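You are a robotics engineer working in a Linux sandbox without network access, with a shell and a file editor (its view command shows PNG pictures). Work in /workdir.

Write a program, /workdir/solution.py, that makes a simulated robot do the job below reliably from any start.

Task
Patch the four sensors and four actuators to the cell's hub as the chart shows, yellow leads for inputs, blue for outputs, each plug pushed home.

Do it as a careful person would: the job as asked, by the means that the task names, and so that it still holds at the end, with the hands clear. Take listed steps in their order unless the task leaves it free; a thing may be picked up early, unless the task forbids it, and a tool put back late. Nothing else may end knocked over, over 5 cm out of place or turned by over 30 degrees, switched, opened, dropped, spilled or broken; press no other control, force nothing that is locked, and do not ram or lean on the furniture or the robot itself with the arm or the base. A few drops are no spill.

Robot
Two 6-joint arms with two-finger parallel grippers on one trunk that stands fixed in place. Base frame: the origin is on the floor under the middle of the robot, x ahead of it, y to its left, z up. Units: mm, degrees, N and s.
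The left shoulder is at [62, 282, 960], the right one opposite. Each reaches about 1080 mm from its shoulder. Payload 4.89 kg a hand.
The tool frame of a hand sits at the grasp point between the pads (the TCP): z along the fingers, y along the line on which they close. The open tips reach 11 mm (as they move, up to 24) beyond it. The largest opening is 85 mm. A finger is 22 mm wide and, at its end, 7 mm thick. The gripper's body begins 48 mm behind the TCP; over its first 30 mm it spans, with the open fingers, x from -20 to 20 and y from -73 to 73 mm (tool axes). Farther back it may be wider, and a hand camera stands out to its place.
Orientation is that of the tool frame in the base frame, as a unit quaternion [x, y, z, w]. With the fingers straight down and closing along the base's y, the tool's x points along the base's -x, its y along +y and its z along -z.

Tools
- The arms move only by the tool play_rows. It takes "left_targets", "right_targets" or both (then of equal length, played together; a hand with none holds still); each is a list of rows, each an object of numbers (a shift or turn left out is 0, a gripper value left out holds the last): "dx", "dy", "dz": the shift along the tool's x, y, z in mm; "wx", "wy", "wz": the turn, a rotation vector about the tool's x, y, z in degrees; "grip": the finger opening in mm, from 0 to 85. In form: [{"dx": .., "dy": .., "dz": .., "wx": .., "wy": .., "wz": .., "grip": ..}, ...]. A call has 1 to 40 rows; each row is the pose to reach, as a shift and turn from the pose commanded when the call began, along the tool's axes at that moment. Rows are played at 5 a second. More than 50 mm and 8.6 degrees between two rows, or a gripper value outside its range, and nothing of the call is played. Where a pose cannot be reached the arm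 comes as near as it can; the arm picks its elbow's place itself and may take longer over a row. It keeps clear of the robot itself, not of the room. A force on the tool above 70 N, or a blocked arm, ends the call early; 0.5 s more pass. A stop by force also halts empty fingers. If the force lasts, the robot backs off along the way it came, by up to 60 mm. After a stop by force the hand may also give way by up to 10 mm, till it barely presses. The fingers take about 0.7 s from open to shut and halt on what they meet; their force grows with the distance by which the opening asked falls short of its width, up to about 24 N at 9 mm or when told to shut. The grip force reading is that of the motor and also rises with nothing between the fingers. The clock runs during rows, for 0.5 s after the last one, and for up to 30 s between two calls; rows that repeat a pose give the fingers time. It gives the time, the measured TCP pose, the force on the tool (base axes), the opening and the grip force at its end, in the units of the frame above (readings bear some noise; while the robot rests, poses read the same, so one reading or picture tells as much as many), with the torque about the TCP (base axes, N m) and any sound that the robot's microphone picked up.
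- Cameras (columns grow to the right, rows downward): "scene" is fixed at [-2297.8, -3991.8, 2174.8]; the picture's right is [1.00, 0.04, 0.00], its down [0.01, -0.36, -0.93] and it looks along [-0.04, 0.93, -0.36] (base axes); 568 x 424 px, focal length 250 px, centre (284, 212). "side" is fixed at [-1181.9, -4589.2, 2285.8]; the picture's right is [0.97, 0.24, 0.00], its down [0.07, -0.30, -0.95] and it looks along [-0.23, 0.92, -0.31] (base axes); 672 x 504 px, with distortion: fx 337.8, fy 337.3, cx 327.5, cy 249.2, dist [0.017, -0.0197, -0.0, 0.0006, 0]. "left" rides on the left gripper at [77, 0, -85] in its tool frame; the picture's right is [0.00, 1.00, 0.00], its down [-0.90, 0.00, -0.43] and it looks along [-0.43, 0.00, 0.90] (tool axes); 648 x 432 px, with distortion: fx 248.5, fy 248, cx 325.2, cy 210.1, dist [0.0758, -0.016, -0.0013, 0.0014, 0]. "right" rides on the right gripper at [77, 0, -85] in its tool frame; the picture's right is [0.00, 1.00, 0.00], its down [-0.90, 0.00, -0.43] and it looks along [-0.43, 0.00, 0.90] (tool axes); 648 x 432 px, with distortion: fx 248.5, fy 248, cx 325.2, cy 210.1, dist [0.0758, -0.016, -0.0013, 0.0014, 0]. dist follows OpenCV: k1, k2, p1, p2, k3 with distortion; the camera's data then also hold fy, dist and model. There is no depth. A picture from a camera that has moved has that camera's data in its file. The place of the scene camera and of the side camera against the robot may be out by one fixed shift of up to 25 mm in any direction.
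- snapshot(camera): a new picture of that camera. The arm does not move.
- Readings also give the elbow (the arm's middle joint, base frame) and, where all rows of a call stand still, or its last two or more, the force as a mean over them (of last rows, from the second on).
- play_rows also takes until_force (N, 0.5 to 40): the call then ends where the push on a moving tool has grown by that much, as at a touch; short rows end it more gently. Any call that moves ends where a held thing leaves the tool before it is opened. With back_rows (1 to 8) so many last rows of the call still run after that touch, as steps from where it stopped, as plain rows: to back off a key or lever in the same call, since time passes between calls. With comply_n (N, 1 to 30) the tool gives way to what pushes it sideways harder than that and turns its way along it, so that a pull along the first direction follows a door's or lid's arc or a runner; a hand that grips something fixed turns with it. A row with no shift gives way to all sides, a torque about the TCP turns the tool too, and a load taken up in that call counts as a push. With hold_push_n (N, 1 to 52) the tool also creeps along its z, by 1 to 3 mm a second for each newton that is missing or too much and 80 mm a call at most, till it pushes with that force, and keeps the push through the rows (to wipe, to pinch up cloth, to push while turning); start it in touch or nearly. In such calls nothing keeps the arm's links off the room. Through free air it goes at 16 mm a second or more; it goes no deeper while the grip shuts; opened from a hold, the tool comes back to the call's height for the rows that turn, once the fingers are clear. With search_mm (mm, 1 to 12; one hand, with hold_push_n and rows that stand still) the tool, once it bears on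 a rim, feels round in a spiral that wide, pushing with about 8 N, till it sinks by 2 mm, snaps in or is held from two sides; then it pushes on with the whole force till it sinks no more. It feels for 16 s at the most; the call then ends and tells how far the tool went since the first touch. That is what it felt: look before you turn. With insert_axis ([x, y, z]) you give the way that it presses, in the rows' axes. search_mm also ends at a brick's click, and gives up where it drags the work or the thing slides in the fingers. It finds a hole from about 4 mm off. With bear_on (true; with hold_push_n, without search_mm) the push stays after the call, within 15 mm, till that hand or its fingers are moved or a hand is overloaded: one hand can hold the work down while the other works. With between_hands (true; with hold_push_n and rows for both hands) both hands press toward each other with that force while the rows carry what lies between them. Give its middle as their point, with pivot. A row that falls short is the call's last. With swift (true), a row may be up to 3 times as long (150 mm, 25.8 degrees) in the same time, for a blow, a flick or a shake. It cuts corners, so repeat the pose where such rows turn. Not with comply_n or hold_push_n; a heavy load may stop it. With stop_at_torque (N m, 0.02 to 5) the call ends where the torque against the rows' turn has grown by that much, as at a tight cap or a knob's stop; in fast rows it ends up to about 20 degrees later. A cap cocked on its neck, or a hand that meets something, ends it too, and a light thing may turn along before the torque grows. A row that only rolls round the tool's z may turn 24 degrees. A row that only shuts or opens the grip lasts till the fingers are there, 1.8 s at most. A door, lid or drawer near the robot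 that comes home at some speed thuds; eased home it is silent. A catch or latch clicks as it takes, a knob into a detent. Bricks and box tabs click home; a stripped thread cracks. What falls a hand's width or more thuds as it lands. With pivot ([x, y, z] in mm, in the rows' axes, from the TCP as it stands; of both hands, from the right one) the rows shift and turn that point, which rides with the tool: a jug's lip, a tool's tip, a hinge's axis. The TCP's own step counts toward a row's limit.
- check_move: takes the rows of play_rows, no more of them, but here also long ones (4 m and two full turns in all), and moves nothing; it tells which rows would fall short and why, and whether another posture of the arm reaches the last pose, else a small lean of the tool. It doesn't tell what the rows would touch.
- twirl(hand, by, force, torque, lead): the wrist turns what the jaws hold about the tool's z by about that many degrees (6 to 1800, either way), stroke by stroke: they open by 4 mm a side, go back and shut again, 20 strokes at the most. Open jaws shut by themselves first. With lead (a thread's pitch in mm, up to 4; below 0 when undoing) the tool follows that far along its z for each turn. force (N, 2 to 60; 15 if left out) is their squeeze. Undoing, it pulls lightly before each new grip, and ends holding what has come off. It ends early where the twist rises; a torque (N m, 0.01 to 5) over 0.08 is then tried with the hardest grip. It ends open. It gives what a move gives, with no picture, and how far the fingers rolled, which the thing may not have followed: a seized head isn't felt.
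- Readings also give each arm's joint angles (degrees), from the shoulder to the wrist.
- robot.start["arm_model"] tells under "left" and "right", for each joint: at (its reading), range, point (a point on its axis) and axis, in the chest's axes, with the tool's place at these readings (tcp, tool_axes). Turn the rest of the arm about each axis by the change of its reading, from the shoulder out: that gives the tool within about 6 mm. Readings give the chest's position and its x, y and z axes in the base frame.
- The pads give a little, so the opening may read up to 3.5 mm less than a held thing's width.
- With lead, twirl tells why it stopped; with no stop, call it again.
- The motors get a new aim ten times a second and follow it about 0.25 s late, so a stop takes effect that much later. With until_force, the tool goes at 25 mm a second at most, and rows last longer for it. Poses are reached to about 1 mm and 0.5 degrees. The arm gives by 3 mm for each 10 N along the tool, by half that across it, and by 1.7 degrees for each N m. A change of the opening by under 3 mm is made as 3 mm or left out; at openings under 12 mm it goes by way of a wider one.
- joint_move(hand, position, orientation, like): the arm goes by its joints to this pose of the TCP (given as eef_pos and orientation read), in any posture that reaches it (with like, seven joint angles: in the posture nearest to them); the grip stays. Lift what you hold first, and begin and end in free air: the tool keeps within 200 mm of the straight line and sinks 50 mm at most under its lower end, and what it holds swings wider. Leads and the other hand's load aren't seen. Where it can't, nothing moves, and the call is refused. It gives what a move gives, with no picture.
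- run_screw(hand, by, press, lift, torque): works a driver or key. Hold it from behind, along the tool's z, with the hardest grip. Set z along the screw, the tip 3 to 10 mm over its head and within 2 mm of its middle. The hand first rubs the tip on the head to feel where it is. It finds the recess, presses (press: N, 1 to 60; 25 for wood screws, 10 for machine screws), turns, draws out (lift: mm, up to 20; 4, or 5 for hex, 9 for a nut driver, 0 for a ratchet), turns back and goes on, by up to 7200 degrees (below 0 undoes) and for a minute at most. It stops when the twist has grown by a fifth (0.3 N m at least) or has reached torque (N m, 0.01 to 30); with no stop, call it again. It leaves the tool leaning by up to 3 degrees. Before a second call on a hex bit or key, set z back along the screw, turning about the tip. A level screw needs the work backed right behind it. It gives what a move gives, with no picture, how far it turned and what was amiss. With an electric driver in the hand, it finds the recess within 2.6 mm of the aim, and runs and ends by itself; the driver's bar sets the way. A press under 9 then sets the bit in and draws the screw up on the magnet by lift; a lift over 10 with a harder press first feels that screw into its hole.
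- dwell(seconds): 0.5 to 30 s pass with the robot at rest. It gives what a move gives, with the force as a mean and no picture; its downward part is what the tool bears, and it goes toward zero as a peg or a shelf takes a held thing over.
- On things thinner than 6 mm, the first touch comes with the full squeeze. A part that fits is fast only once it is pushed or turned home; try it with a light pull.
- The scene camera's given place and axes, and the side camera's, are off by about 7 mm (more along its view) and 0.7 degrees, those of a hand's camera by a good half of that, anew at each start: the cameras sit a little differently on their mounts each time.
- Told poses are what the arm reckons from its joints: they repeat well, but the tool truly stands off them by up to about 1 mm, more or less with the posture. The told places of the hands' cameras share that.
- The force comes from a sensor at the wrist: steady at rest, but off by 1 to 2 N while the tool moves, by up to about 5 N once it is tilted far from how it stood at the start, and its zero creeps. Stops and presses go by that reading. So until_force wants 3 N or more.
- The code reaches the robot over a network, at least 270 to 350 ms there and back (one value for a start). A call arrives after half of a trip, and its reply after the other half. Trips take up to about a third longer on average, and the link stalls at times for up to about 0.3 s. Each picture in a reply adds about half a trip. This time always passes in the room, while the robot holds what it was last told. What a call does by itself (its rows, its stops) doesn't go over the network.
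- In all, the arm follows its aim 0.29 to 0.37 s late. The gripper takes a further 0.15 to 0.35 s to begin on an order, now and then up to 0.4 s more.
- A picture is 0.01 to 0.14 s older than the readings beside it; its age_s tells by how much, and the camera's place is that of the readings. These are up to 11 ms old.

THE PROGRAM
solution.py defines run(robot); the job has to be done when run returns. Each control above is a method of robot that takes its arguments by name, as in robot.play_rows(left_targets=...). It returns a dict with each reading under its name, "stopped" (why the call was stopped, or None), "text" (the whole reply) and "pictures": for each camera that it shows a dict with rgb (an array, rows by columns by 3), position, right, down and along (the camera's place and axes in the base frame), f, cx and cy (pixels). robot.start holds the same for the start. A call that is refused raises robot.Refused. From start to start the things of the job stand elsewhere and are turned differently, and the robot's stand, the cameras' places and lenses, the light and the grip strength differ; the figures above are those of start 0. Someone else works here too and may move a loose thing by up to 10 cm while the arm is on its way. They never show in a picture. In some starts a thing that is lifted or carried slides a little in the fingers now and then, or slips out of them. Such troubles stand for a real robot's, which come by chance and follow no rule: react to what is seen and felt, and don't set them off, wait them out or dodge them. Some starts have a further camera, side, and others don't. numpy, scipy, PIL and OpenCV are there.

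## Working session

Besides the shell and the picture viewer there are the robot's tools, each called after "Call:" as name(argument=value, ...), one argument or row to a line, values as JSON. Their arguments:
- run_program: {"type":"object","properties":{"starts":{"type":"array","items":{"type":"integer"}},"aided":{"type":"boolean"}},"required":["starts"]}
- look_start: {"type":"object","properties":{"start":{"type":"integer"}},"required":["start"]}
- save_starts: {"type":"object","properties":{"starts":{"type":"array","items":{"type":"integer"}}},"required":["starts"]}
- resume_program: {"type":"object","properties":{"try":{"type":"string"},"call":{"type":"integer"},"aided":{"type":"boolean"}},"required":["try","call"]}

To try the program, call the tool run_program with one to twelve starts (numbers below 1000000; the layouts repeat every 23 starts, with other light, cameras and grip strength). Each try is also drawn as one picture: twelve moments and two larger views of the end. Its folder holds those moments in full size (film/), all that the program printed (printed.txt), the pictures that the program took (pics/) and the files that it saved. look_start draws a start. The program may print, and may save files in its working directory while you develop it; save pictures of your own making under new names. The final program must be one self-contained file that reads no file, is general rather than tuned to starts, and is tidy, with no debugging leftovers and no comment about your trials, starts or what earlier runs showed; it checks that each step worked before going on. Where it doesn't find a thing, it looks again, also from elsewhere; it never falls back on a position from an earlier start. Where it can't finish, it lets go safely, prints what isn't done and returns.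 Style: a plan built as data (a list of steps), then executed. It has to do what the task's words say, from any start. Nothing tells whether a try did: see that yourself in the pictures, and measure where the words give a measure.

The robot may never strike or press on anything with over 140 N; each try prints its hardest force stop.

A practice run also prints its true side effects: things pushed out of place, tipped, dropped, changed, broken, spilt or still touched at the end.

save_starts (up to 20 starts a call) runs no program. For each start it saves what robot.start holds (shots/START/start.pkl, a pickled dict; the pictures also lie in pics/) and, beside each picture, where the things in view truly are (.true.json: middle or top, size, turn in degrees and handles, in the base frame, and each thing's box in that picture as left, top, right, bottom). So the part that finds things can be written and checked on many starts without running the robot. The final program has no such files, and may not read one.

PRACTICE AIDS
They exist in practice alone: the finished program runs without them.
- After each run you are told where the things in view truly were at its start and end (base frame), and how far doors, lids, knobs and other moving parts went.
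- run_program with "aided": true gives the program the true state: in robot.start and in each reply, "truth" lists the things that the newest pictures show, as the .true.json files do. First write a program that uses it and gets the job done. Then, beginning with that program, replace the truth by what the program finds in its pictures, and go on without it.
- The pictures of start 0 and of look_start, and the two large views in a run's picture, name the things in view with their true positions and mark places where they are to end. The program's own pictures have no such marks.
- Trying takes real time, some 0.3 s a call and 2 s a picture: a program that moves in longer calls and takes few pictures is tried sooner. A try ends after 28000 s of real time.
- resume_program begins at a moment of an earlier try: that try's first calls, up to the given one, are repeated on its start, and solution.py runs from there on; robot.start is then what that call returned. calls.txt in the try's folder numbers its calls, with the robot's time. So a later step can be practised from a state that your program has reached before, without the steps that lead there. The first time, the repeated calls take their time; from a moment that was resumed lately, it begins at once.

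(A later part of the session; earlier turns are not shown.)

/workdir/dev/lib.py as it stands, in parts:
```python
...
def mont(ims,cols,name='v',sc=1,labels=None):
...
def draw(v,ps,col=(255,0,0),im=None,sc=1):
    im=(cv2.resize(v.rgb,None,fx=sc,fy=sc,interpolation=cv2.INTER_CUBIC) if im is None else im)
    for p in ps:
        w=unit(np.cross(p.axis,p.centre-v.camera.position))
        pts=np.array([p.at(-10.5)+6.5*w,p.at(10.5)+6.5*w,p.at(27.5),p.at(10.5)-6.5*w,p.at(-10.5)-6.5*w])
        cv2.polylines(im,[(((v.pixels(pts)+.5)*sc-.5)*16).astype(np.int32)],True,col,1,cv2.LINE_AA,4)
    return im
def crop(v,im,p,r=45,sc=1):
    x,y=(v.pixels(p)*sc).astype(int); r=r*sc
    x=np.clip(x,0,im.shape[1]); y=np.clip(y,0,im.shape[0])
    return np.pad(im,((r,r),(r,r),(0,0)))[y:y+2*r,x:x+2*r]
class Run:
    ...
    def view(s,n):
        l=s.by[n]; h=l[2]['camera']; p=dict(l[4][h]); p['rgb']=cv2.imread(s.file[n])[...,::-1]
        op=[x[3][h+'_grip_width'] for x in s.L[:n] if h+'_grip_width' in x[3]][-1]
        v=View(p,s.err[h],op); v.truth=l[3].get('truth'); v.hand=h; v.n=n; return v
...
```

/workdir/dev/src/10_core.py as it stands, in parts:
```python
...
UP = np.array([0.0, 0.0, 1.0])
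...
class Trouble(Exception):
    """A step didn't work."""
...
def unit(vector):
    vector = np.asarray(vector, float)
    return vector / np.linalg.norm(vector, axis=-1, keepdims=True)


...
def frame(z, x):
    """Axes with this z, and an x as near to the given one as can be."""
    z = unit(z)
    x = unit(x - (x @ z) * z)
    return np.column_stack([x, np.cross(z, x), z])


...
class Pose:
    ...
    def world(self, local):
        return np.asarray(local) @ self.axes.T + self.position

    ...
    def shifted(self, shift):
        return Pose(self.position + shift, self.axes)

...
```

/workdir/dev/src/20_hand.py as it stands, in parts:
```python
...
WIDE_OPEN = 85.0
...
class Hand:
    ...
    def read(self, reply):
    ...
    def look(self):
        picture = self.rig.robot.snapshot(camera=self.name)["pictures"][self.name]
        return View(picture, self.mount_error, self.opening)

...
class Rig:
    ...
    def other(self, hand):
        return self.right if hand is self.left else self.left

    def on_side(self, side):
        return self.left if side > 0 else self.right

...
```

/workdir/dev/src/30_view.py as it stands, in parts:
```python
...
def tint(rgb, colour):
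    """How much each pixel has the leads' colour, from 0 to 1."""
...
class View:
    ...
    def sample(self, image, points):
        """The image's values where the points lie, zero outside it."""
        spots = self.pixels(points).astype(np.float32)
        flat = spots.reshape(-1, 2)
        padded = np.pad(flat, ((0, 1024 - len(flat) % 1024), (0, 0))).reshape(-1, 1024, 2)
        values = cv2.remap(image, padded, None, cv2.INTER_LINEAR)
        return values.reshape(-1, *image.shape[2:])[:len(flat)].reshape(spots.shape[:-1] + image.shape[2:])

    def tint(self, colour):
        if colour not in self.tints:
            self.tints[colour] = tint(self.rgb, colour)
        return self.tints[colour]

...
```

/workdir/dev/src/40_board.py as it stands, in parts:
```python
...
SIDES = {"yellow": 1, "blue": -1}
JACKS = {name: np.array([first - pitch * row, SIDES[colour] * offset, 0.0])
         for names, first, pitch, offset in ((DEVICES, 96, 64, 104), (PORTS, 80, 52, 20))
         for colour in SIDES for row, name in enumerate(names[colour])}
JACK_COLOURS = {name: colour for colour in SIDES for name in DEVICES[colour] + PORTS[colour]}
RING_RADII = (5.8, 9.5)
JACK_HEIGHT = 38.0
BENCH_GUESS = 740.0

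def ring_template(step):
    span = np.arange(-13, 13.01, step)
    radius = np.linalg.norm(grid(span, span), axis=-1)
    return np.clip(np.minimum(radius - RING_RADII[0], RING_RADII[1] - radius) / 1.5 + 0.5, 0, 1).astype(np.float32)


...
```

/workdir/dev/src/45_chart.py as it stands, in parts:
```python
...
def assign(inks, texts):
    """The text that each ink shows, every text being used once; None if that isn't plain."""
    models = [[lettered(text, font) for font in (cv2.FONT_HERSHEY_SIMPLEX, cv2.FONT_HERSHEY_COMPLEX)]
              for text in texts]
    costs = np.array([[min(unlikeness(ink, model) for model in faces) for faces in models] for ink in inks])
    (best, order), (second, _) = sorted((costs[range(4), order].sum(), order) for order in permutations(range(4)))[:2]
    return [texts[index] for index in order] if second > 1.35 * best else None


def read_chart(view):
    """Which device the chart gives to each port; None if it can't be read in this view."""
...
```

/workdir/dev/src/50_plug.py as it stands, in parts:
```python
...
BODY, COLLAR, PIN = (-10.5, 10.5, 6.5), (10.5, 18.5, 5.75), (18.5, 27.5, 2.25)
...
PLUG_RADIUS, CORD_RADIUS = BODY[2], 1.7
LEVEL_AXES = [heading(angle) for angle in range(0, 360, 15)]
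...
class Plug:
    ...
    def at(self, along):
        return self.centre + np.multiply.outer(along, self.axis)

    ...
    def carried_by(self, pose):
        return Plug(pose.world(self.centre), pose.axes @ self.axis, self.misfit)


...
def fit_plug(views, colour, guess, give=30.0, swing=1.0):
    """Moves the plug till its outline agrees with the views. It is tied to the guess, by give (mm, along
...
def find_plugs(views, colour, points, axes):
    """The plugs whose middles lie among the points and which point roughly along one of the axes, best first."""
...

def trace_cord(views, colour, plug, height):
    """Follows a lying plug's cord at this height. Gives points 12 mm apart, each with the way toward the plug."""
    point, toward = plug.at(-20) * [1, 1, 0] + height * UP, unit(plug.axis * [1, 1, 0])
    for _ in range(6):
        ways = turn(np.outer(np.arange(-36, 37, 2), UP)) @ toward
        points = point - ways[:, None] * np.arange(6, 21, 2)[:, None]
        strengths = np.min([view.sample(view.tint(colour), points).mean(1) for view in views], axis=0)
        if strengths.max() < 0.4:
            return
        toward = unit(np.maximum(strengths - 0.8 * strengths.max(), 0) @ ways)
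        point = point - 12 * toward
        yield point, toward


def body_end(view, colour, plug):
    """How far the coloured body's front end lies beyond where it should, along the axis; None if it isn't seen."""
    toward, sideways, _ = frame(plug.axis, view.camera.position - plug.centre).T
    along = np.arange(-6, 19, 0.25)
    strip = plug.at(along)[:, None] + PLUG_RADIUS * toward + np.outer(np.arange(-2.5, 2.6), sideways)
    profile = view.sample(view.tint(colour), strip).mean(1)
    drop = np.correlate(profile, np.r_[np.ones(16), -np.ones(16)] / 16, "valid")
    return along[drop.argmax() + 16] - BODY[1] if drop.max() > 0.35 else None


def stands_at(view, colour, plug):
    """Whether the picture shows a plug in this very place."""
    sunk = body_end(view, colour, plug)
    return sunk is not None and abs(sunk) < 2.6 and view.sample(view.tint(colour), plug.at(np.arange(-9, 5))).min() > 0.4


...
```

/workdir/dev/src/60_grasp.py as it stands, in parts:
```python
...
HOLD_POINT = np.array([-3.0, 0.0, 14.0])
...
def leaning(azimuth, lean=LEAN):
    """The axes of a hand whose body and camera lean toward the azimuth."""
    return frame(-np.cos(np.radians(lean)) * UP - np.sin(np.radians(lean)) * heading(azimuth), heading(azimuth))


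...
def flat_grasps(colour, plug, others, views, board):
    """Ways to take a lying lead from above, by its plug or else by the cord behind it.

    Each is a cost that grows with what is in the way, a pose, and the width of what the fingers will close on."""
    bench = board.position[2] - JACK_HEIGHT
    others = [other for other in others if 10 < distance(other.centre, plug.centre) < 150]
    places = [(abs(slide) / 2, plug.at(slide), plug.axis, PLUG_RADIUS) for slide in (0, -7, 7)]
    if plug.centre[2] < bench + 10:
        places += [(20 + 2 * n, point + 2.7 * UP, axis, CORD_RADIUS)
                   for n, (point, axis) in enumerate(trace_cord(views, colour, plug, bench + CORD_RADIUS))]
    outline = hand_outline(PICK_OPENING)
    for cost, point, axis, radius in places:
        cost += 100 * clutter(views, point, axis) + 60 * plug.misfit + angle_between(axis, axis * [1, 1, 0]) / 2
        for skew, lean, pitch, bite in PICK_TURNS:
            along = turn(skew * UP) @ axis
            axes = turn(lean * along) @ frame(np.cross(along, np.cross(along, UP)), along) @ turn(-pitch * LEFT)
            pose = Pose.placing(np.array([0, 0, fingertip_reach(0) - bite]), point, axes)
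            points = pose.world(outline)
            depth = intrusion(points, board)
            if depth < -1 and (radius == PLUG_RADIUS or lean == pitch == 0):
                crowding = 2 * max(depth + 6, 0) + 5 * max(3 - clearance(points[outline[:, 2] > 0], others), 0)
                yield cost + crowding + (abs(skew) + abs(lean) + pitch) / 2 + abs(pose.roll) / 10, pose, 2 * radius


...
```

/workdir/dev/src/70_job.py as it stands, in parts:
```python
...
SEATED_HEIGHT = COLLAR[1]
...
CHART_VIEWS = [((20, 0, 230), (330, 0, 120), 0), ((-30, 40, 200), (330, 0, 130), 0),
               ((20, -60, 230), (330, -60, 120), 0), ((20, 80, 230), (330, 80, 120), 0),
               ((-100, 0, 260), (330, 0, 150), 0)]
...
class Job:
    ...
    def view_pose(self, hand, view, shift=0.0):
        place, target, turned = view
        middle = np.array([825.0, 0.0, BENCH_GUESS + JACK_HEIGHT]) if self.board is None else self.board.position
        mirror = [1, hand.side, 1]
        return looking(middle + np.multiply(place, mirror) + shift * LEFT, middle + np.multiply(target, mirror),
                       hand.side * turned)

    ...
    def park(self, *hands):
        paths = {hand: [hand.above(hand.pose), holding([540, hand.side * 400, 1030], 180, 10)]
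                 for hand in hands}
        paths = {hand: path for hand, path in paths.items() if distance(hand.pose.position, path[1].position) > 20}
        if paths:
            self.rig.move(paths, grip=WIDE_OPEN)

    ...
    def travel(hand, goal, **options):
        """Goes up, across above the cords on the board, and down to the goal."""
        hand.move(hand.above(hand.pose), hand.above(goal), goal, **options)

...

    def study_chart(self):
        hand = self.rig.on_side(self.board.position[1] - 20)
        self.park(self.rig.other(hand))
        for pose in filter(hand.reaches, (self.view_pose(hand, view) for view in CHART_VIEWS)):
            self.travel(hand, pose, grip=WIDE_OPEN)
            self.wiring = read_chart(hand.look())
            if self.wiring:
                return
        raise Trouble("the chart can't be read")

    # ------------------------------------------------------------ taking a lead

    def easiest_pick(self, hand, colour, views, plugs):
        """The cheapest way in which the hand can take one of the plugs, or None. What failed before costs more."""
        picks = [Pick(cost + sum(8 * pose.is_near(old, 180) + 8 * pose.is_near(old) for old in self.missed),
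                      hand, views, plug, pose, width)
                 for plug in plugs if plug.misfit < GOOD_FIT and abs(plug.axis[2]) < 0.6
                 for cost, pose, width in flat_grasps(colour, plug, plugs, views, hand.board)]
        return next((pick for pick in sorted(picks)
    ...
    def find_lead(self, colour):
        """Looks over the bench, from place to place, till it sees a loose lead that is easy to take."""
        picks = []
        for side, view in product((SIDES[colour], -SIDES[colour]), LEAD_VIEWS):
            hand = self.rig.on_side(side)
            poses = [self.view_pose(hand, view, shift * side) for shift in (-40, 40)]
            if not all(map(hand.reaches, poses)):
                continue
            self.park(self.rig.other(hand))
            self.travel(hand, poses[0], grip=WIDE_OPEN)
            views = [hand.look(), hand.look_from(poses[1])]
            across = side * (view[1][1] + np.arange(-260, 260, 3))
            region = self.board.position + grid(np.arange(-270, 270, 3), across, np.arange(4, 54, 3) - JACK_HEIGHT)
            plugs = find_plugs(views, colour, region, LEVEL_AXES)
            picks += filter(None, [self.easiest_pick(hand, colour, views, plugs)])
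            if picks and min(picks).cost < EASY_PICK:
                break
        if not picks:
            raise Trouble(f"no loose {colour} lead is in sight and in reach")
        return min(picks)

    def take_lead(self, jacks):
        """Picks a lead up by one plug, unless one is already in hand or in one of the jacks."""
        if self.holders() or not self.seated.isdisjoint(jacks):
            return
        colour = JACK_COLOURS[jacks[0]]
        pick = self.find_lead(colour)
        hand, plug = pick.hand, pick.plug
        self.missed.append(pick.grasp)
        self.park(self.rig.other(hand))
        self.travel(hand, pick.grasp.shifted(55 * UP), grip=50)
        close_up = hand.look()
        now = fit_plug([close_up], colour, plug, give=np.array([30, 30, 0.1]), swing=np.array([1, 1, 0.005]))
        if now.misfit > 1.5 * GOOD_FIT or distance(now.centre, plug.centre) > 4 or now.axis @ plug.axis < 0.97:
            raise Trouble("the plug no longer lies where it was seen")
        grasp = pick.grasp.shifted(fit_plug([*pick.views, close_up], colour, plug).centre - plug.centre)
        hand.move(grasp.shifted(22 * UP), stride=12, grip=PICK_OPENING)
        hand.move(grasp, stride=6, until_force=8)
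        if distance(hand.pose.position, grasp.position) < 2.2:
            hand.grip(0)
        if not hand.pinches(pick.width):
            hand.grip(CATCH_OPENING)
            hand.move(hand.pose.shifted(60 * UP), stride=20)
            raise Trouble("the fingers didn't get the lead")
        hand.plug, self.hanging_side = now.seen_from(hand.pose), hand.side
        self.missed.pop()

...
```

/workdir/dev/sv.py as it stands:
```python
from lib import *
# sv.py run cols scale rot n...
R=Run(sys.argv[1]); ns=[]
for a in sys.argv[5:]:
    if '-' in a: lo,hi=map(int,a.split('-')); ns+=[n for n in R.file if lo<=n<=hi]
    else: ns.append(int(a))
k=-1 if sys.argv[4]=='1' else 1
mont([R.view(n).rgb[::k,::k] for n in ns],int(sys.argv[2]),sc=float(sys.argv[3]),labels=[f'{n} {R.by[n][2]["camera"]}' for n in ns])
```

```bash
cd /workdir/dev; python3 - <<'E'
p='src/45_chart.py'; s=open(p).read()
s=s.replace("second > 1.35 * best","second > 1.12 * best"); open(p,'w').write(s)
p='src/70_job.py'; s=open(p).read()
a=s.index("    def study_chart("); b=s.index("    # ------------------------------------------------------------ taking a lead")
new='''    def study_chart(self):
        """Reads the chart from place to place, till two readings agree."""
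        hand, readings = self.rig.on_side(self.board.position[1] - 20), []
        self.park(self.rig.other(hand))
        for pose in filter(hand.reaches, (self.view_pose(hand, view) for view in CHART_VIEWS)):
            self.travel(hand, pose, grip=WIDE_OPEN)
            self.wiring = read_chart(hand.look())
            if self.wiring and self.wiring in readings:
                return
            readings.append(self.wiring)
        raise Trouble("the chart can't be read")

'''
open(p,'w').write(s[:a]+new+s[b:])
E
cat > b6.py <<'E'
from lib import *
import re
ims=[];lab=[]
for name,jacks in (('018_start100',['DOOR SWITCH','IN 4']),('018_start107',['IN 4'])):
    R=Run(name); n0=int(re.findall(r'\[(\d+) \d+\] inspect',open(R.dir+'/dev.log').read())[-1])
    for j in jacks:
      for n in [n for n in R.file if n>n0][:4]:
        v=R.view(n); p=Plug(R.boards[v.hand].world(JACKS[j])+SEATED_HEIGHT*UP,-UP)
        ims.append(crop(v,draw(v,[p],sc=4),p.centre,38,4)); 
        b=body_end(v,'yellow',p)
        lab.append(f"{n} {j} {b} {v.sample(v.tint('yellow'), p.at(np.arange(-9, 5))).min():.2f}")
mont(ims,4,labels=lab)
E
python3 b6.py
```

```text
(no output)
```

View /workdir/view/v.png

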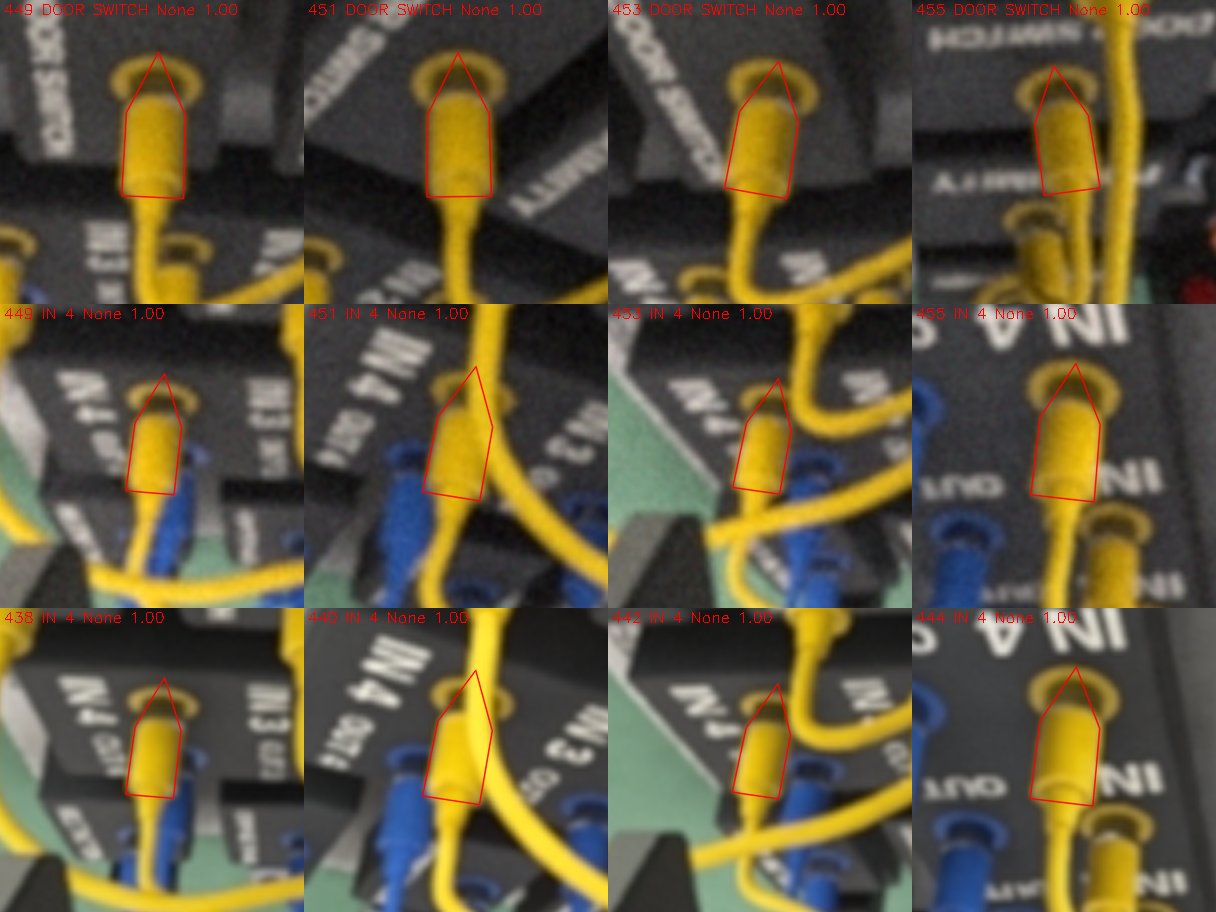

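```bash
cd /workdir/dev; python3 - <<'E'
p='src/50_plug.py'; s=open(p).read()
old="""    profile = view.sample(view.tint(colour), strip).mean(1)
    drop ="""
new="""    brightness = view.sample(view.rgb, strip).max(-1).mean(1) + 1
    profile = view.sample(view.tint(colour), strip).mean(1) * np.minimum(brightness / np.median(brightness[:48]), 1)
    drop ="""
assert old in s
open(p,'w').write(s.replace(old,new))
E
cat > b7.py <<'E'
from lib import *
import re
def old_end(view, colour, plug):
    toward, sideways, _ = frame(plug.axis, view.camera.position - plug.centre).T
    along = np.arange(-6, 19, 0.25)
    strip = plug.at(along)[:, None] + PLUG_RADIUS * toward + np.outer(np.arange(-2.5, 2.6), sideways)
    profile = view.sample(view.tint(colour), strip).mean(1)
    drop = np.correlate(profile, np.r_[np.ones(16), -np.ones(16)] / 16, "valid")
    return along[drop.argmax() + 16] - BODY[1] if drop.max() > 0.35 else None
import collections
cnt=collections.Counter(); dif={'yellow':[], 'blue':[]}; val={'yellow':[], 'blue':[]}
for d in sorted(glob.glob('/workdir/runs/01[4-8]_*')):
    R=Run(os.path.basename(d)); txt=open(d+'/dev.log').read()
    m=re.findall(r'\[(\d+) \d+\] inspect',txt)
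    if m and 'TASK inspect' in txt:
        n0=int(m[-1]); vs=[R.view(n) for n in R.file if n>n0]
        for j in JACKS:
            c=JACK_COLOURS[j]; k=0
            own=[v for v in vs if (v.hand=='left')==(c=='yellow')]
            for v in own:
                p=Plug(R.boards[v.hand].world(JACKS[j])+SEATED_HEIGHT*UP,-UP)
                ok=stands_at(v,c,p); k+=ok
                if ok: val[c].append(body_end(v,c,p))
            cnt[k>0]+=1
            if k==0: print(os.path.basename(d),j,len(own),end='; ')
    # in hand
    for n,h in re.findall(r'\[(\d+) \d+\]\s+ready (left|right) True',txt):
        n=int(n)
        if n not in R.file or R.by[n][2]['camera']!=h: continue
        v=R.view(n); pl=Plug(HOLD_POINT+2.5*leaning(0).T@-UP,leaning(0).T@-UP).carried_by(v.tool)
        for c in SIDES:
            a,b=old_end(v,c,pl),body_end(v,c,pl)
            if a is not None and abs(a)<4: dif[c].append(99 if b is None else b-a)
print(); print(cnt)
for c in SIDES: print(c,np.unique(dif[c],return_counts=True),np.percentile(val[c],[2,50,98]))
E
python3 b7.py
```

```text
014_start10 BEACON 0; 014_start10 BUZZER 0; 014_start10 GRIPPER VALVE 0; 014_start10 BELT MOTOR 0; 014_start10 OUT 1 0; 014_start10 OUT 2 0; 014_start10 OUT 3 0; 014_start10 OUT 4 0; 014_start11 OUT 4 2; 014_start15 BEACON 4; 014_start15 OUT 3 4; 015_start19 PROXIMITY 1; 015_start19 IN 4 1; 015_start20 BEACON 0; 015_start20 BUZZER 0; 015_start20 GRIPPER VALVE 0; 015_start20 BELT MOTOR 0; 015_start20 OUT 1 0; 015_start20 OUT 2 0; 015_start20 OUT 3 0; 015_start20 OUT 4 0; 015_start21 GRIPPER VALVE 1; 015_start21 OUT 4 1; 015_start22 OUT 4 1; 016_start21 BEACON 0; 016_start21 BUZZER 0; 016_start21 GRIPPER VALVE 0; 016_start21 BELT MOTOR 0; 016_start21 OUT 1 0; 016_start21 OUT 2 0; 016_start21 OUT 3 0; 016_start21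 OUT 4 0; 016_start22 PROXIMITY 1; 016_start22 IN 4 1; 016_start22 OUT 4 1; 017_start20 BEACON 0; 017_start20 BUZZER 0; 017_start20 GRIPPER VALVE 0; 017_start20 BELT MOTOR 0; 017_start20 OUT 1 0; 017_start20 OUT 2 0; 017_start20 OUT 3 0; 017_start20 OUT 4 0; 017_start22 GRIPPER VALVE 2; 017_start22 OUT 4 2; 018_start100 BEACON 0; 018_start100 BUZZER 0; 018_start100 GRIPPER VALVE 0; 018_start100 BELT MOTOR 0; 018_start100 OUT 1 0; 018_start100 OUT 2 0; 018_start100 OUT 3 0; 018_start100 OUT 4 0; 018_start105 BEACON 0; 018_start105 BUZZER 0; 018_start105 GRIPPER VALVE 0; 018_start105 BELT MOTOR 0; 018_start105 OUT 1 0; 018_start105 OUT 2 0; 018_start105 OUT 3 0; 018_start105 OUT 4 0; 018_start107 BEACON 0; 018_start107 BUZZER 0; 018_start107 GRIPPER VALVE 0; 018_start107 BELT MOTOR 0; 018_start107 OUT 1 0; 018_start107 OUT 2 0; 018_start107 OUT 3 0; 018_start107 OUT 4 0; 018_start110 PROXIMITY 1; 018_start110 IN 4 1; 018_start110 OUT 4 1; 
Counter({np.True_: 456, False: 72})
yellow (array([-0.5 , -0.25,  0.  ]), array([  2,  80, 515])) [-1.75 -0.75  0.5 ]
blue (array([0.]), array([583])) [-1.75 -1.    0.25]
```

```bash
cd /workdir/dev; awk -F'[][ ]' '$2>=383 && $2<=425' ../runs/018_start111/dev.log | cut -c1-330 | grep -v TROUBLE; echo; awk -F'[][ ]' '$2>=325 && $2<=345' ../runs/018_start106/dev.log | cut -c1-330;  python3 sv.py 018_start111 3 0.7 1 386-424
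```

```text
[384 795] == TASK patch PROXIMITY to IN 4 True 
[384 795] find_lead (blue)
[388 800]    find_plugs (P[ 681.5 -303.5  745.9][-99.   3.  16.]m0.10,P[ 986.6 -306.4  744.8][100.  -2.  -8.]m0.12,P[726.8 -97.7 791.6][-11. -54. -83.]m0.25,P[799.4 -14.  789.9][-12. -44. -89.]m0.26,P[ 726.  -103.3  806.8][14. 98. 11.]m0.28,P[910.   -4.2 778. ][-28. -54. -80.]m0.30,P[852.5 -10.9 786.2][-17. -33. -93.]m0.30)
[388 800]   -> find_lead cost 11 (right,P[ 681.5 -303.5  745.9][-99.   3.  16.]m0.10,Pose[ 684.6 -303.5  764.7]r-1,[-0.2  0.  -1. ],13.00)
[394 813] == TASK patch GRIPPER VALVE to OUT 4 False patch GRIPPER VALVE to OUT 4: the fingers didn't get the lead
[394 813] find_lead (blue)
[398 818]    find_plugs (P[ 681.7 -303.5  746.2][-99.   2.  15.]m0.11,P[ 985.3 -306.3  746. ][100.  -3.  -7.]m0.12,P[726.8 -98.8 793. ][-11. -51. -86.]m0.24,P[799.3 -14.  789.9][-15. -45. -88.]m0.26,P[ 725.8 -104.6  807.9][13. 98. 15.]m0.28,P[850.7 -14.1 790.1][-16. -31. -94.]m0.30,P[912.   -1.8 774.9][-33. -55. -76.]m0.32)
[398 818]   -> find_lead cost 24 (right,P[ 681.7 -303.5  746.2][-99.   2.  15.]m0.11,Pose[ 684.8 -300.   766.4]r0,[-0.2 -0.2 -1. ],13.00)
[402 827]     play_rows ['until_force'] stopped in row 4 (right hand): the force on the tool changed by as much as was asked; the commanded pose now lies on the row's line, as far along as the tool got  ('right', [684.7, -300.1, 768.1], [0.0, -0.4, 1.4], 19.6)
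[404 831] == TASK patch GRIPPER VALVE to OUT 4 False patch GRIPPER VALVE to OUT 4: the fingers didn't get the lead
[404 831] find_lead (blue)
[408 836]    find_plugs (P[ 681.8 -303.4  747.3][-99.   2.  15.]m0.10,P[ 985.6 -306.3  745.8][100.  -3.  -9.]m0.12,P[727.  -97.8 791.5][-11. -53. -84.]m0.25,P[799.2 -14.2 790.1][-13. -44. -89.]m0.26,P[ 726.5 -101.7  803.6][12. 98. 15.]m0.28,P[852.6 -11.1 785.9][-16. -32. -93.]m0.31,P[907.6  -7.5 780.9][-35. -56. -75.]m0.31)
[408 836]   -> find_lead cost 26 (right,P[ 681.8 -303.4  747.3][-99.   2.  15.]m0.10,Pose[ 713.6 -304.4  763.7]r-3,[ 0.  0. -1.],3.40)
[414 850] == TASK patch GRIPPER VALVE to OUT 4 False patch GRIPPER VALVE to OUT 4: the fingers didn't get the lead
[414 850] find_lead (blue)
[418 854]    find_plugs (P[ 681.6 -303.5  747.2][-99.   2.  15.]m0.10,P[ 984.9 -306.4  746.5][100.  -3.  -8.]m0.12,P[726.8 -98.4 792.7][-11. -51. -85.]m0.24,P[799.  -15.  791.2][-11. -44. -89.]m0.25,P[ 726.5 -101.4  802.9][12. 98. 17.]m0.29,P[852.1 -12.  787.7][-15. -30. -94.]m0.29,P[908.6  -6.6 779.6][-36. -55. -76.]m0.33)
[418 854]   -> find_lead cost 29 (right,P[ 681.6 -303.5  747.2][-99.   2.  15.]m0.10,Pose[ 666.  -303.2  770.6]r-1,[ 0.4 -0.  -0.9],13.00)
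[423 866] hang (right,[ 720.3 -271.1  850. ])

[328 666]    body_end -0.50
[328 666]    ready right True 12.8 []
[328 666] push_home (right,Pose[ 916.6 -153.7  808.6]r65)
[330 675]     play_rows ['insert_axis', 'hold_push_n', 'search_mm'] stopped in row 6 (right hand): it sank and bears again, or is held from two sides the right tool went since the first touch: [0.0, -0.9, -4.4] ('right', [917.5, -154.6, 811.7], [-0.5, -0.1, 0.3], 12.8)
[331 678]     play_rows ['until_force'] stopped in row 9 (right hand): the force on the tool changed by as much as was asked; the commanded pose now lies on the row's line, as far along as the tool got  ('right', [917.2, -154.9, 811.6], [0.6, 0.2, 1.3], 12.8)
[331 678]   -> push_home False
[333 679]    body_end 0.50
[333 679]    ready right True 12.8 []
[333 679] push_home (right,Pose[ 916.6 -153.7  809.1]r65)
[335 691]     play_rows ['insert_axis', 'hold_push_n', 'search_mm'] stopped in row 6 (right hand): it sank and bears again, or is held from two sides the right tool went since the first touch: [-0.8, -1.3, -3.0] ('right', [916.8, -154.9, 811.6], [0.2, -0.6, 0.8], 12.8)
[336 694]     play_rows ['until_force'] stopped in row 9 (right hand): the force on the tool changed by as much as was asked; the commanded pose now lies on the row's line, as far along as the tool got  ('right', [916.8, -154.9, 811.6], [0.6, -0.2, 2.0], 12.8)
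[336 694]   -> push_home False
[338 695]    body_end 0.50
[338 695]    ready right True 12.8 []
[338 695] push_home (right,Pose[ 916.6 -153.7  809.6]r65)
[340 704]     play_rows ['insert_axis', 'hold_push_n', 'search_mm'] stopped in row 6 (right hand): it sank and bears again, or is held from two sides the right tool went since the first touch: [0.9, -0.3, -2.5] ('right', [918.5, -154.4, 811.8], [-3.4, -0.9, 2.5], 12.8)
[341 707]     play_rows ['until_force'] stopped in row 10 (right hand): the force on the tool changed by as much as was asked; the commanded pose now lies on the row's line, as far along as the tool got  ('right', [918.7, -154.6, 811.8], [-2.7, 0.3, 2.0], 12.8)
[341 707]   -> push_home False
[341 707] == TASK patch BEACON to OUT 3 False patch BEACON to OUT 3: the plug didn't go home in BEACON
[343 714] close_on (left,blue,P[801.9 -60.9 796.6][  -0.   -0. -100.]m0.00,175)
```

View /workdir/view/v.png

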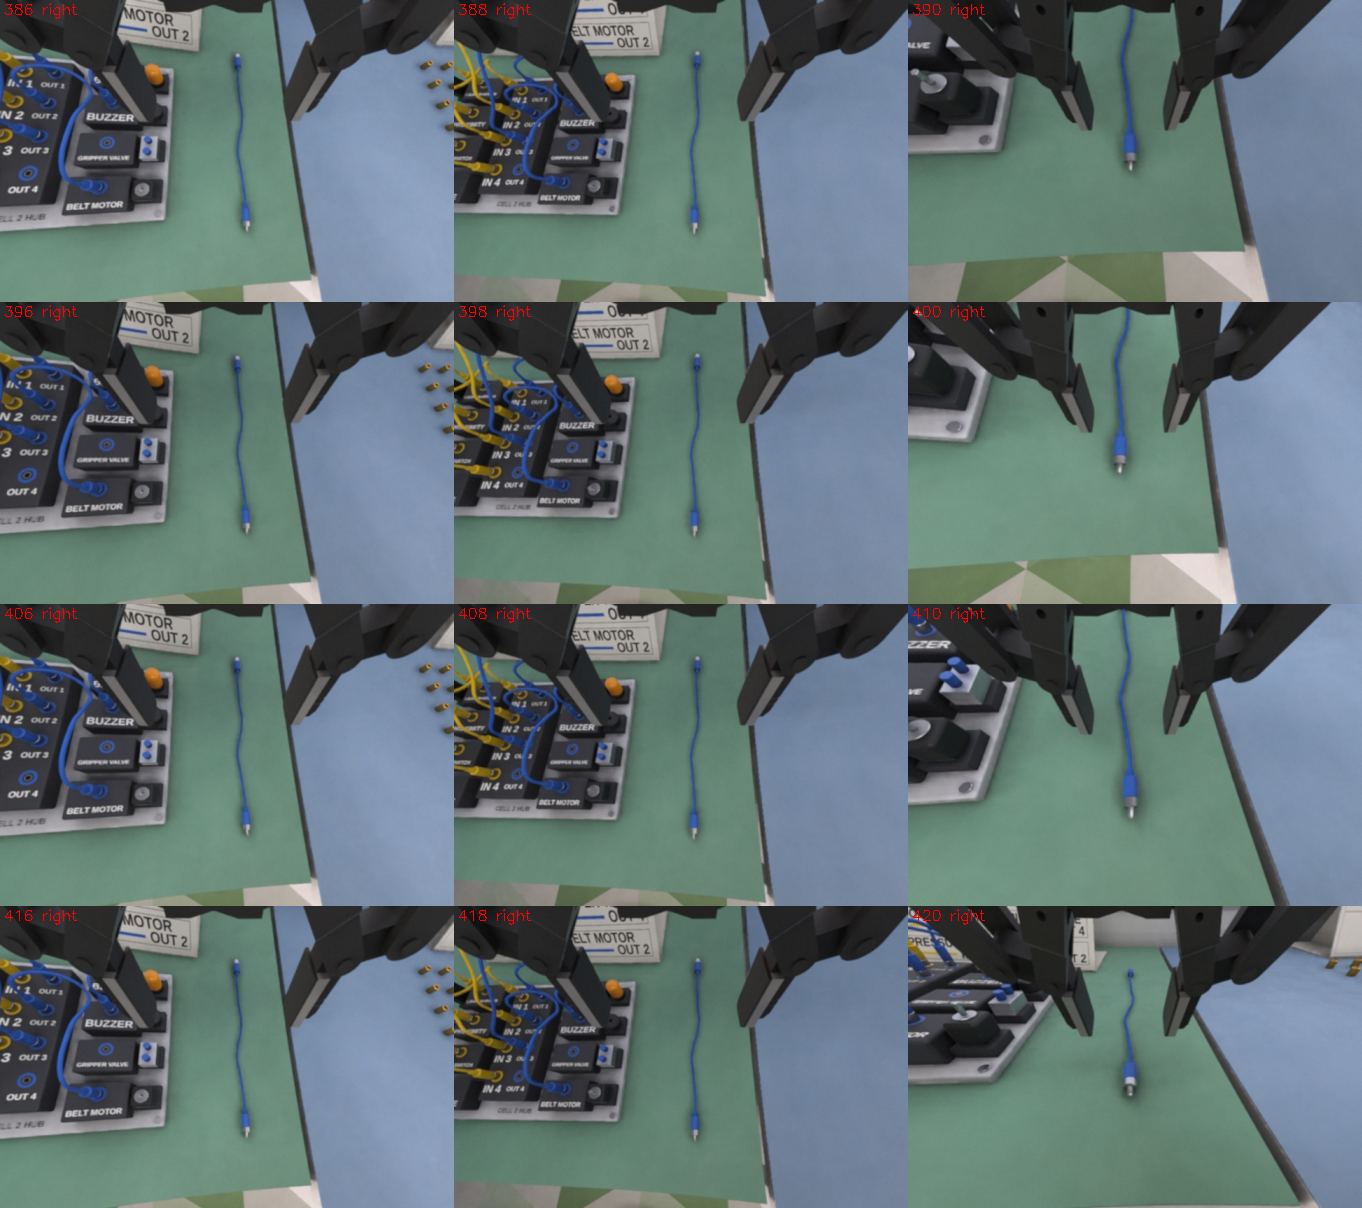

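```bash
cd /workdir/dev; cat > b8.py <<'E'
from lib import *
R=Run(sys.argv[1]); h=sys.argv[2]
for a in sys.argv[3:]:
  lo,hi=map(int,a.split('-'))
  for n in range(lo,hi+1):
    l=R.by[n]; r=l[3]
    if h+'_eef_pos' in r and l[1]!='snapshot': print(n,l[1],{k:v for k,v in l[2].items() if 'targets' not in k},len(l[2].get(h+'_targets',[])),r[h+'_eef_pos'],r[h+'_contact_force'],r[h+'_grip_width'],r.get(h+'_grip_force'),(r['stopped'] or '')[:30])
E
python3 b8.py 018_start111 right 389-394 401-404 411-414 421-424; python3 - <<'E'
from lib import *
R=Run('018_start111'); print(R.boards['right'].position,R.boards['left'].position,R.err)
E
```

```text
389 play_rows {} 7 [685.2, -303.4, 819.8] [-0.3, -0.4, 0.4] 50.4 0.0 
391 play_rows {} 3 [684.6, -303.6, 785.7] [0.4, -0.2, 0.4] 20.4 0.0 
392 play_rows {'until_force': 8} 4 [685.0, -304.0, 765.9] [-2.8, 0.4, 6.3] 20.4 0.1 
393 play_rows {} 3 [685.1, -304.0, 766.0] [-0.5, -0.5, 0.9] 44.4 0.2 
394 play_rows {} 3 [684.8, -304.0, 823.5] [-0.4, -0.4, 0.2] 44.4 0.2 
401 play_rows {} 3 [684.6, -300.1, 787.4] [-0.1, -0.2, 0.6] 19.9 0.1 
402 play_rows {'until_force': 8} 4 [684.7, -300.1, 768.1] [0.0, -0.4, 1.4] 19.6 0.0 stopped in row 4 (right hand):
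403 play_rows {} 3 [684.7, -300.1, 768.1] [0.1, 0.4, 0.5] 43.6 0.0 
404 play_rows {} 3 [685.0, -300.2, 827.6] [0.1, -0.1, 0.1] 43.6 0.0 
411 play_rows {} 3 [713.4, -304.0, 782.9] [-0.5, -0.7, 0.7] 19.9 0.0 
412 play_rows {'until_force': 8} 4 [714.1, -304.7, 764.6] [-1.9, -0.3, 6.4] 19.9 0.1 
413 play_rows {} 3 [714.1, -304.7, 764.7] [-0.4, -0.2, 0.8] 43.9 0.1 
414 play_rows {} 3 [713.4, -305.1, 821.8] [-0.4, 0.3, -0.2] 43.9 0.0 
421 play_rows {} 3 [665.6, -303.2, 791.5] [-0.5, -0.7, 0.7] 19.9 0.1 
422 play_rows {'until_force': 8} 4 [666.2, -303.6, 769.3] [-1.1, -0.6, 1.1] 19.9 0.0 
423 play_rows {} 3 [666.1, -303.6, 769.1] [-1.3, -0.2, 0.9] 12.8 39.6 
424 play_rows {} 16 [755.9, -374.0, 1008.7] [-0.3, -0.2, 0.1] 12.8 39.7 
[825.31   8.93 778.28] [825.33   9.35 778.66] {'left': array([-4.86,  1.65, -3.7 , -0.01, -0.1 ,  0.06]), 'right': array([-4.1 , -2.27,  3.74, -0.36,  0.09,  0.08])}
```

```bash
cd /workdir/dev; cat > b9.py <<'E'
from lib import *
import re
Z=[];T=[]
for d in sorted(glob.glob('/workdir/runs/018_*')):
    R=Run(os.path.basename(d)); txt=open(d+'/dev.log').read(); zz=[];tt=[]
    for n,h,c,a in re.findall(r'\[(\d+) \d+\]\s+-> find_lead cost \d+ \((\w+),P\[([^\]]*)\]\[([^\]]*)\]',txt):
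        c=np.array(c.split(),float); a=np.array(a.split(),float); b=R.boards[h].position[2]-38
        n=int(n); m=[k for k in range(n,n+7) if 'until_force' in R.by[k][2]][0]; r=R.by[m][3]
        zz.append(f"{c[2]-b-6.5:.1f}/{a[2]:.0f}/{r[h+'_eef_pos'][2]-b:.1f}/{r[h+'_contact_force'][2]:.0f}")
    print(d[-3:],*zz)
E
python3 b9.py
```

```text
100 -1.2/4/24.1/3 -1.1/-1/24.3/2 -0.3/1/24.9/0 -1.5/-6/24.8/0 -2.0/8/24.2/3 -1.2/-6/24.7/2 -1.4/8/24.4/4 -2.0/9/25.0/3
101 -0.7/1/24.8/0 -1.2/-3/24.0/-0 -1.8/1/24.0/0 -0.8/-5/24.4/-0 -0.8/10/24.9/0 -1.4/-0/24.9/-0 -0.8/13/24.9/1 -2.9/-7/24.1/1
102 -0.9/1/24.0/0 -1.4/-2/24.1/-0 -2.1/2/23.7/2 -1.6/-6/24.4/-0 -1.7/3/24.1/1 0.2/9/24.9/1 -1.3/8/24.1/3 0.1/9/24.3/1
103 -0.5/-0/24.3/0 -1.2/-8/24.0/0 -2.5/-2/23.6/3 -1.2/-10/24.7/0 0.1/12/24.5/0 -0.8/8/25.0/1 -1.1/0/25.7/1 -1.6/-15/24.5/0
104 -1.5/2/24.0/1 0.1/-3/25.1/0 -1.1/1/24.9/2 -0.4/-7/24.8/1 -1.3/4/25.0/1 0.8/9/25.1/0 0.6/9/25.4/2 0.5/2/25.7/1
105 -1.6/0/23.3/1 -1.0/1/24.2/0 -2.1/3/23.7/2 -1.5/-1/24.2/0 -1.9/2/23.8/1 -1.3/-7/24.5/1 -0.4/-13/24.9/1 -0.9/6/24.4/1
106 0.0/0/25.6/0 -1.1/-6/24.3/0 0.7/-1/24.3/0 -0.3/-7/25.3/0 -1.7/-4/24.4/1 -0.4/7/24.7/0 -2.4/-3/24.1/1 -1.3/-9/25.0/2
107 -0.6/5/24.3/0 0.4/-7/26.4/0 0.3/-1/24.6/0 1.2/-7/26.1/-0 -0.9/10/24.5/2 -1.0/-8/24.9/0 -0.2/7/24.6/1 1.2/13/25.9/-1
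108 0.7/4/25.4/0 -1.5/-3/24.6/1 0.6/3/24.7/-0 -1.1/2/24.0/1 0.6/6/25.3/-0 -2.3/-9/24.7/3 0.1/12/24.9/2 0.3/9/27.8/2
109 -0.5/-1/24.5/1 -0.9/0/24.1/-0 -2.7/-1/24.2/0 -0.9/-3/24.5/-0 0.5/13/24.7/-0 -1.0/3/24.2/1 0.5/2/25.5/0 -0.8/-9/24.9/-1
110 0.6/3/24.9/-0 -1.5/-2/25.0/0 -0.9/1/24.5/0 -1.3/-1/24.0/1 -0.9/4/24.7/1 -1.0/-6/24.3/1 -1.2/-5/27.1/1 -0.5/-6/24.5/1
111 -1.2/-0/23.9/1 0.2/-3/24.4/0 -1.4/4/24.0/-0 -1.2/-9/25.1/1 -1.0/5/24.4/0 -2.9/-11/25.3/5 -2.1/1/24.0/0 -0.9/16/25.6/6 -0.6/15/27.8/1 0.5/15/24.3/6 0.4/15/29.0/1
```

```bash
cd /workdir/dev; python3 - <<'E'
p='src/50_plug.py'; s=open(p).read()
old="def trace_cord("
new='''def settled(plug, bench):
    """The plug laid flat on the bench, if that is about where it was seen."""
    if plug.centre[2] > bench + PLUG_RADIUS + 3 or abs(plug.axis[2]) > 0.25:
        return plug
    return Plug(plug.centre * [1, 1, 0] + (bench + PLUG_RADIUS) * UP, unit(plug.axis * [1, 1, 0]), plug.misfit)


def trace_cord('''
open(p,'w').write(s.replace(old,new))
p='src/40_board.py'; s=open(p).read()
open(p,'w').write(s.replace("JACK_HEIGHT = 38.0","JACK_HEIGHT = 39.0"))
p='src/60_grasp.py'; s=open(p).read()
s=s.replace("point + 2.7 * UP","point + 3.7 * UP").replace("bench = board.position[2] - JACK_HEIGHT","bench = bench_height(board)")
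open(p,'w').write(s)
p='src/40_board.py'; s=open(p).read()
s=s.replace("def ring_template(step):",'''def bench_height(board):
    return board.position[2] - JACK_HEIGHT


def ring_template(step):''');open(p,'w').write(s)
p='src/70_job.py'; s=open(p).read()
s=s.replace("            plugs = find_plugs(views, colour, region, LEVEL_AXES)\n","            plugs = [settled(plug, bench_height(hand.board)) for plug in find_plugs(views, colour, region, LEVEL_AXES)]\n")
s=s.replace("""        grasp = pick.grasp.shifted(fit_plug([*pick.views, close_up], colour, plug).centre - plug.centre)
""","""        refined = settled(fit_plug([*pick.views, close_up], colour, plug), bench_height(hand.board))
        grasp = pick.grasp.shifted(refined.centre - plug.centre)
""")
open(p,'w').write(s)
E
python3 - <<'E'
from lib import *
import re
R=Run('018_start106')
for n in (329,330,331,335,336,340,341):
    r=R.by[n][3]; print(n,r['right_eef_pos'],r['right_contact_force'],r['right_torque'],R.pose(n,'right').axes[:,2],r['time_s'])
print(R.by[330][3]['text'][:900])
txt=open(R.dir+'/dev.log').read()
for l in txt.split('\n'):
    m=re.match(r'\[(\d+)',l)
    if m and (305<=int(m[1])<=322 or 343<=int(m[1])<=400) and re.search('close_on|body_end|push_home|play_rows',l): print(l[:200])
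E
python3 sv.py 018_start106 3 0.7 1 328 333 338
```

```text
329 [916.8, -154.2, 821.4] [0.2, -1.1, -1.1] [0.23, -0.03, 0.05] [ 0.26  0.54 -0.8 ] 668.1
330 [917.5, -154.6, 811.7] [-0.5, -0.1, 0.3] [0.24, 0.0, 0.04] [ 0.27  0.57 -0.78] 675.0
331 [917.2, -154.9, 811.6] [0.6, 0.2, 1.3] [0.26, -0.03, 0.03] [ 0.28  0.57 -0.77] 677.8
335 [916.8, -154.9, 811.6] [0.2, -0.6, 0.8] [0.25, 0.05, 0.08] [ 0.29  0.57 -0.77] 691.0
336 [916.8, -154.9, 811.6] [0.6, -0.2, 2.0] [0.29, -0.02, 0.06] [ 0.29  0.58 -0.77] 693.7
340 [918.5, -154.4, 811.8] [-3.4, -0.9, 2.5] [0.31, 0.09, 0.08] [ 0.25  0.55 -0.8 ] 703.8
341 [918.7, -154.6, 811.8] [-2.7, 0.3, 2.0] [0.25, 0.13, 0.08] [ 0.24  0.56 -0.79] 706.7
time_s: 675.0
left_eef_pos: [536.5, 400.4, 1043.2]
left_orientation: [0.003, 0.996, 0.0, 0.085]
left_contact_force: [0.0, 0.1, 0.1]
left_mean force: [0.2, -0.31, 0.0]
left_torque: [-0.04, -0.02, -0.01]
left_grip_width: 85.2
left_grip_force: 0.1
left_joint angles: [-15.3, -7.9, 0.0, 115.0, 116.5, 87.4, -15.4]
left_elbow: [4.9, 397.9, 1380.9]
right_eef_pos: [917.5, -154.6, 811.7]
right_orientation: [-0.507, 0.794, 0.176, 0.285]
right_contact_force: [-0.5, -0.1, 0.3]
right_mean force: [0.94, -0.59, 8.22]
right_torque: [0.24, 0.0, 0.04]
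right_grip_width: 12.8
right_grip_force: 29.4
right_joint angles: [-0.4, 59.2, 0.0, 63.3, 141.7, 55.2, -59.5]
right_elbow: [425.1, -416.0, 1178.1]
right joints allow a turn about the tool's z of: [230.0, -110.0]
the right tool went since the first touch: [0.0, -0.9, -4.4]
chest position: [-0.2, 0.0, 960.1]
chest axes: [[1.0, 0.0, 0.0001], [0.0, 1.0, 0.0], [-0
[313 636] close_on (right,blue,P[ 713.  -316.7  846.5][  -4.   -2. -100.]m0.16,250)
[316 641]    body_end 0.50
[318 646]    body_end 0.25
[319 646]    body_end 0.50
[321 649]    body_end -0.25
[321 649] push_home (left,Pose[791.1 -60.  809.2]r-5)
[343 714] close_on (left,blue,P[801.9 -60.9 796.6][  -0.   -0. -100.]m0.00,175)
[346 718]    body_end 0.25
[347 721]     play_rows [] None heard: pop ('left', [791.9, -60.5, 833.8], [-0.4, 0.2, 0.7], 12.8)
[348 721]    body_end 0.00
[359 741] close_on (right,blue,P[ 713.5 -314.7  846.2][ -6.  16. -98.]m0.17,250)
[362 746]    body_end 0.25
[364 752]    body_end 1.00
[365 752]    body_end 1.25
[367 754]    body_end -1.00
[367 754] push_home (left,Pose[791.9 -60.1 809.3]r-5)
[369 766]     play_rows ['insert_axis', 'hold_push_n', 'search_mm'] stopped in row 6 (left hand): it sank and bears again, or is held from two sides the left tool went since the first touch: [-2.3, -1
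[370 769]     play_rows ['until_force'] stopped in row 10 (left hand): the force on the tool changed by as much as was asked; the commanded pose now lies on the row's line, as far along as the tool go
[370 769]   -> push_home False
[372 771]    body_end -0.50
[372 771] push_home (left,Pose[791.9 -60.1 808.8]r-5)
[374 790]     play_rows ['insert_axis', 'hold_push_n', 'search_mm'] None the left tool went since the first touch: [-1.1, -1.1, -3.2] ('left', [790.4, -60.5, 812.9], [4.8, -2.2, 7.4], 12.8)
[375 794]     play_rows ['until_force'] stopped in row 13 (left hand): the force on the tool changed by as much as was asked; the commanded pose now lies on the row's line, as far along as the tool go
[375 794]   -> push_home True
[380 805]    body_end -1.25
[380 805] push_home (right,Pose[ 916.9 -153.1  809.2]r65)
[382 811]     play_rows ['insert_axis', 'hold_push_n', 'search_mm'] stopped in row 6 (right hand): it sank and bears again, or is held from two sides the right tool went since the first touch: [1.6, 0
[382 811]   -> push_home True
[387 824]    body_end -9.50
[387 824]    body_end -1.25
[387 824]    body_end -4.25
[387 824]    body_end None
[387 824]    body_end -1.50
[387 824]    body_end 0.00
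[387 824]    body_end -0.75
[387 824]    body_end -0.75
[387 824]    body_end 0.50
[387 824]    body_end -1.00
[387 824]    body_end -0.75
[387 824]    body_end None
[390 834]    body_end -1.00
[390 834]    body_end -1.25
[390 834]    body_end -1.00
[390 834]    body_end -1.75
[390 834]    body_end -0.75
[390 834]    body_end -1.00
```

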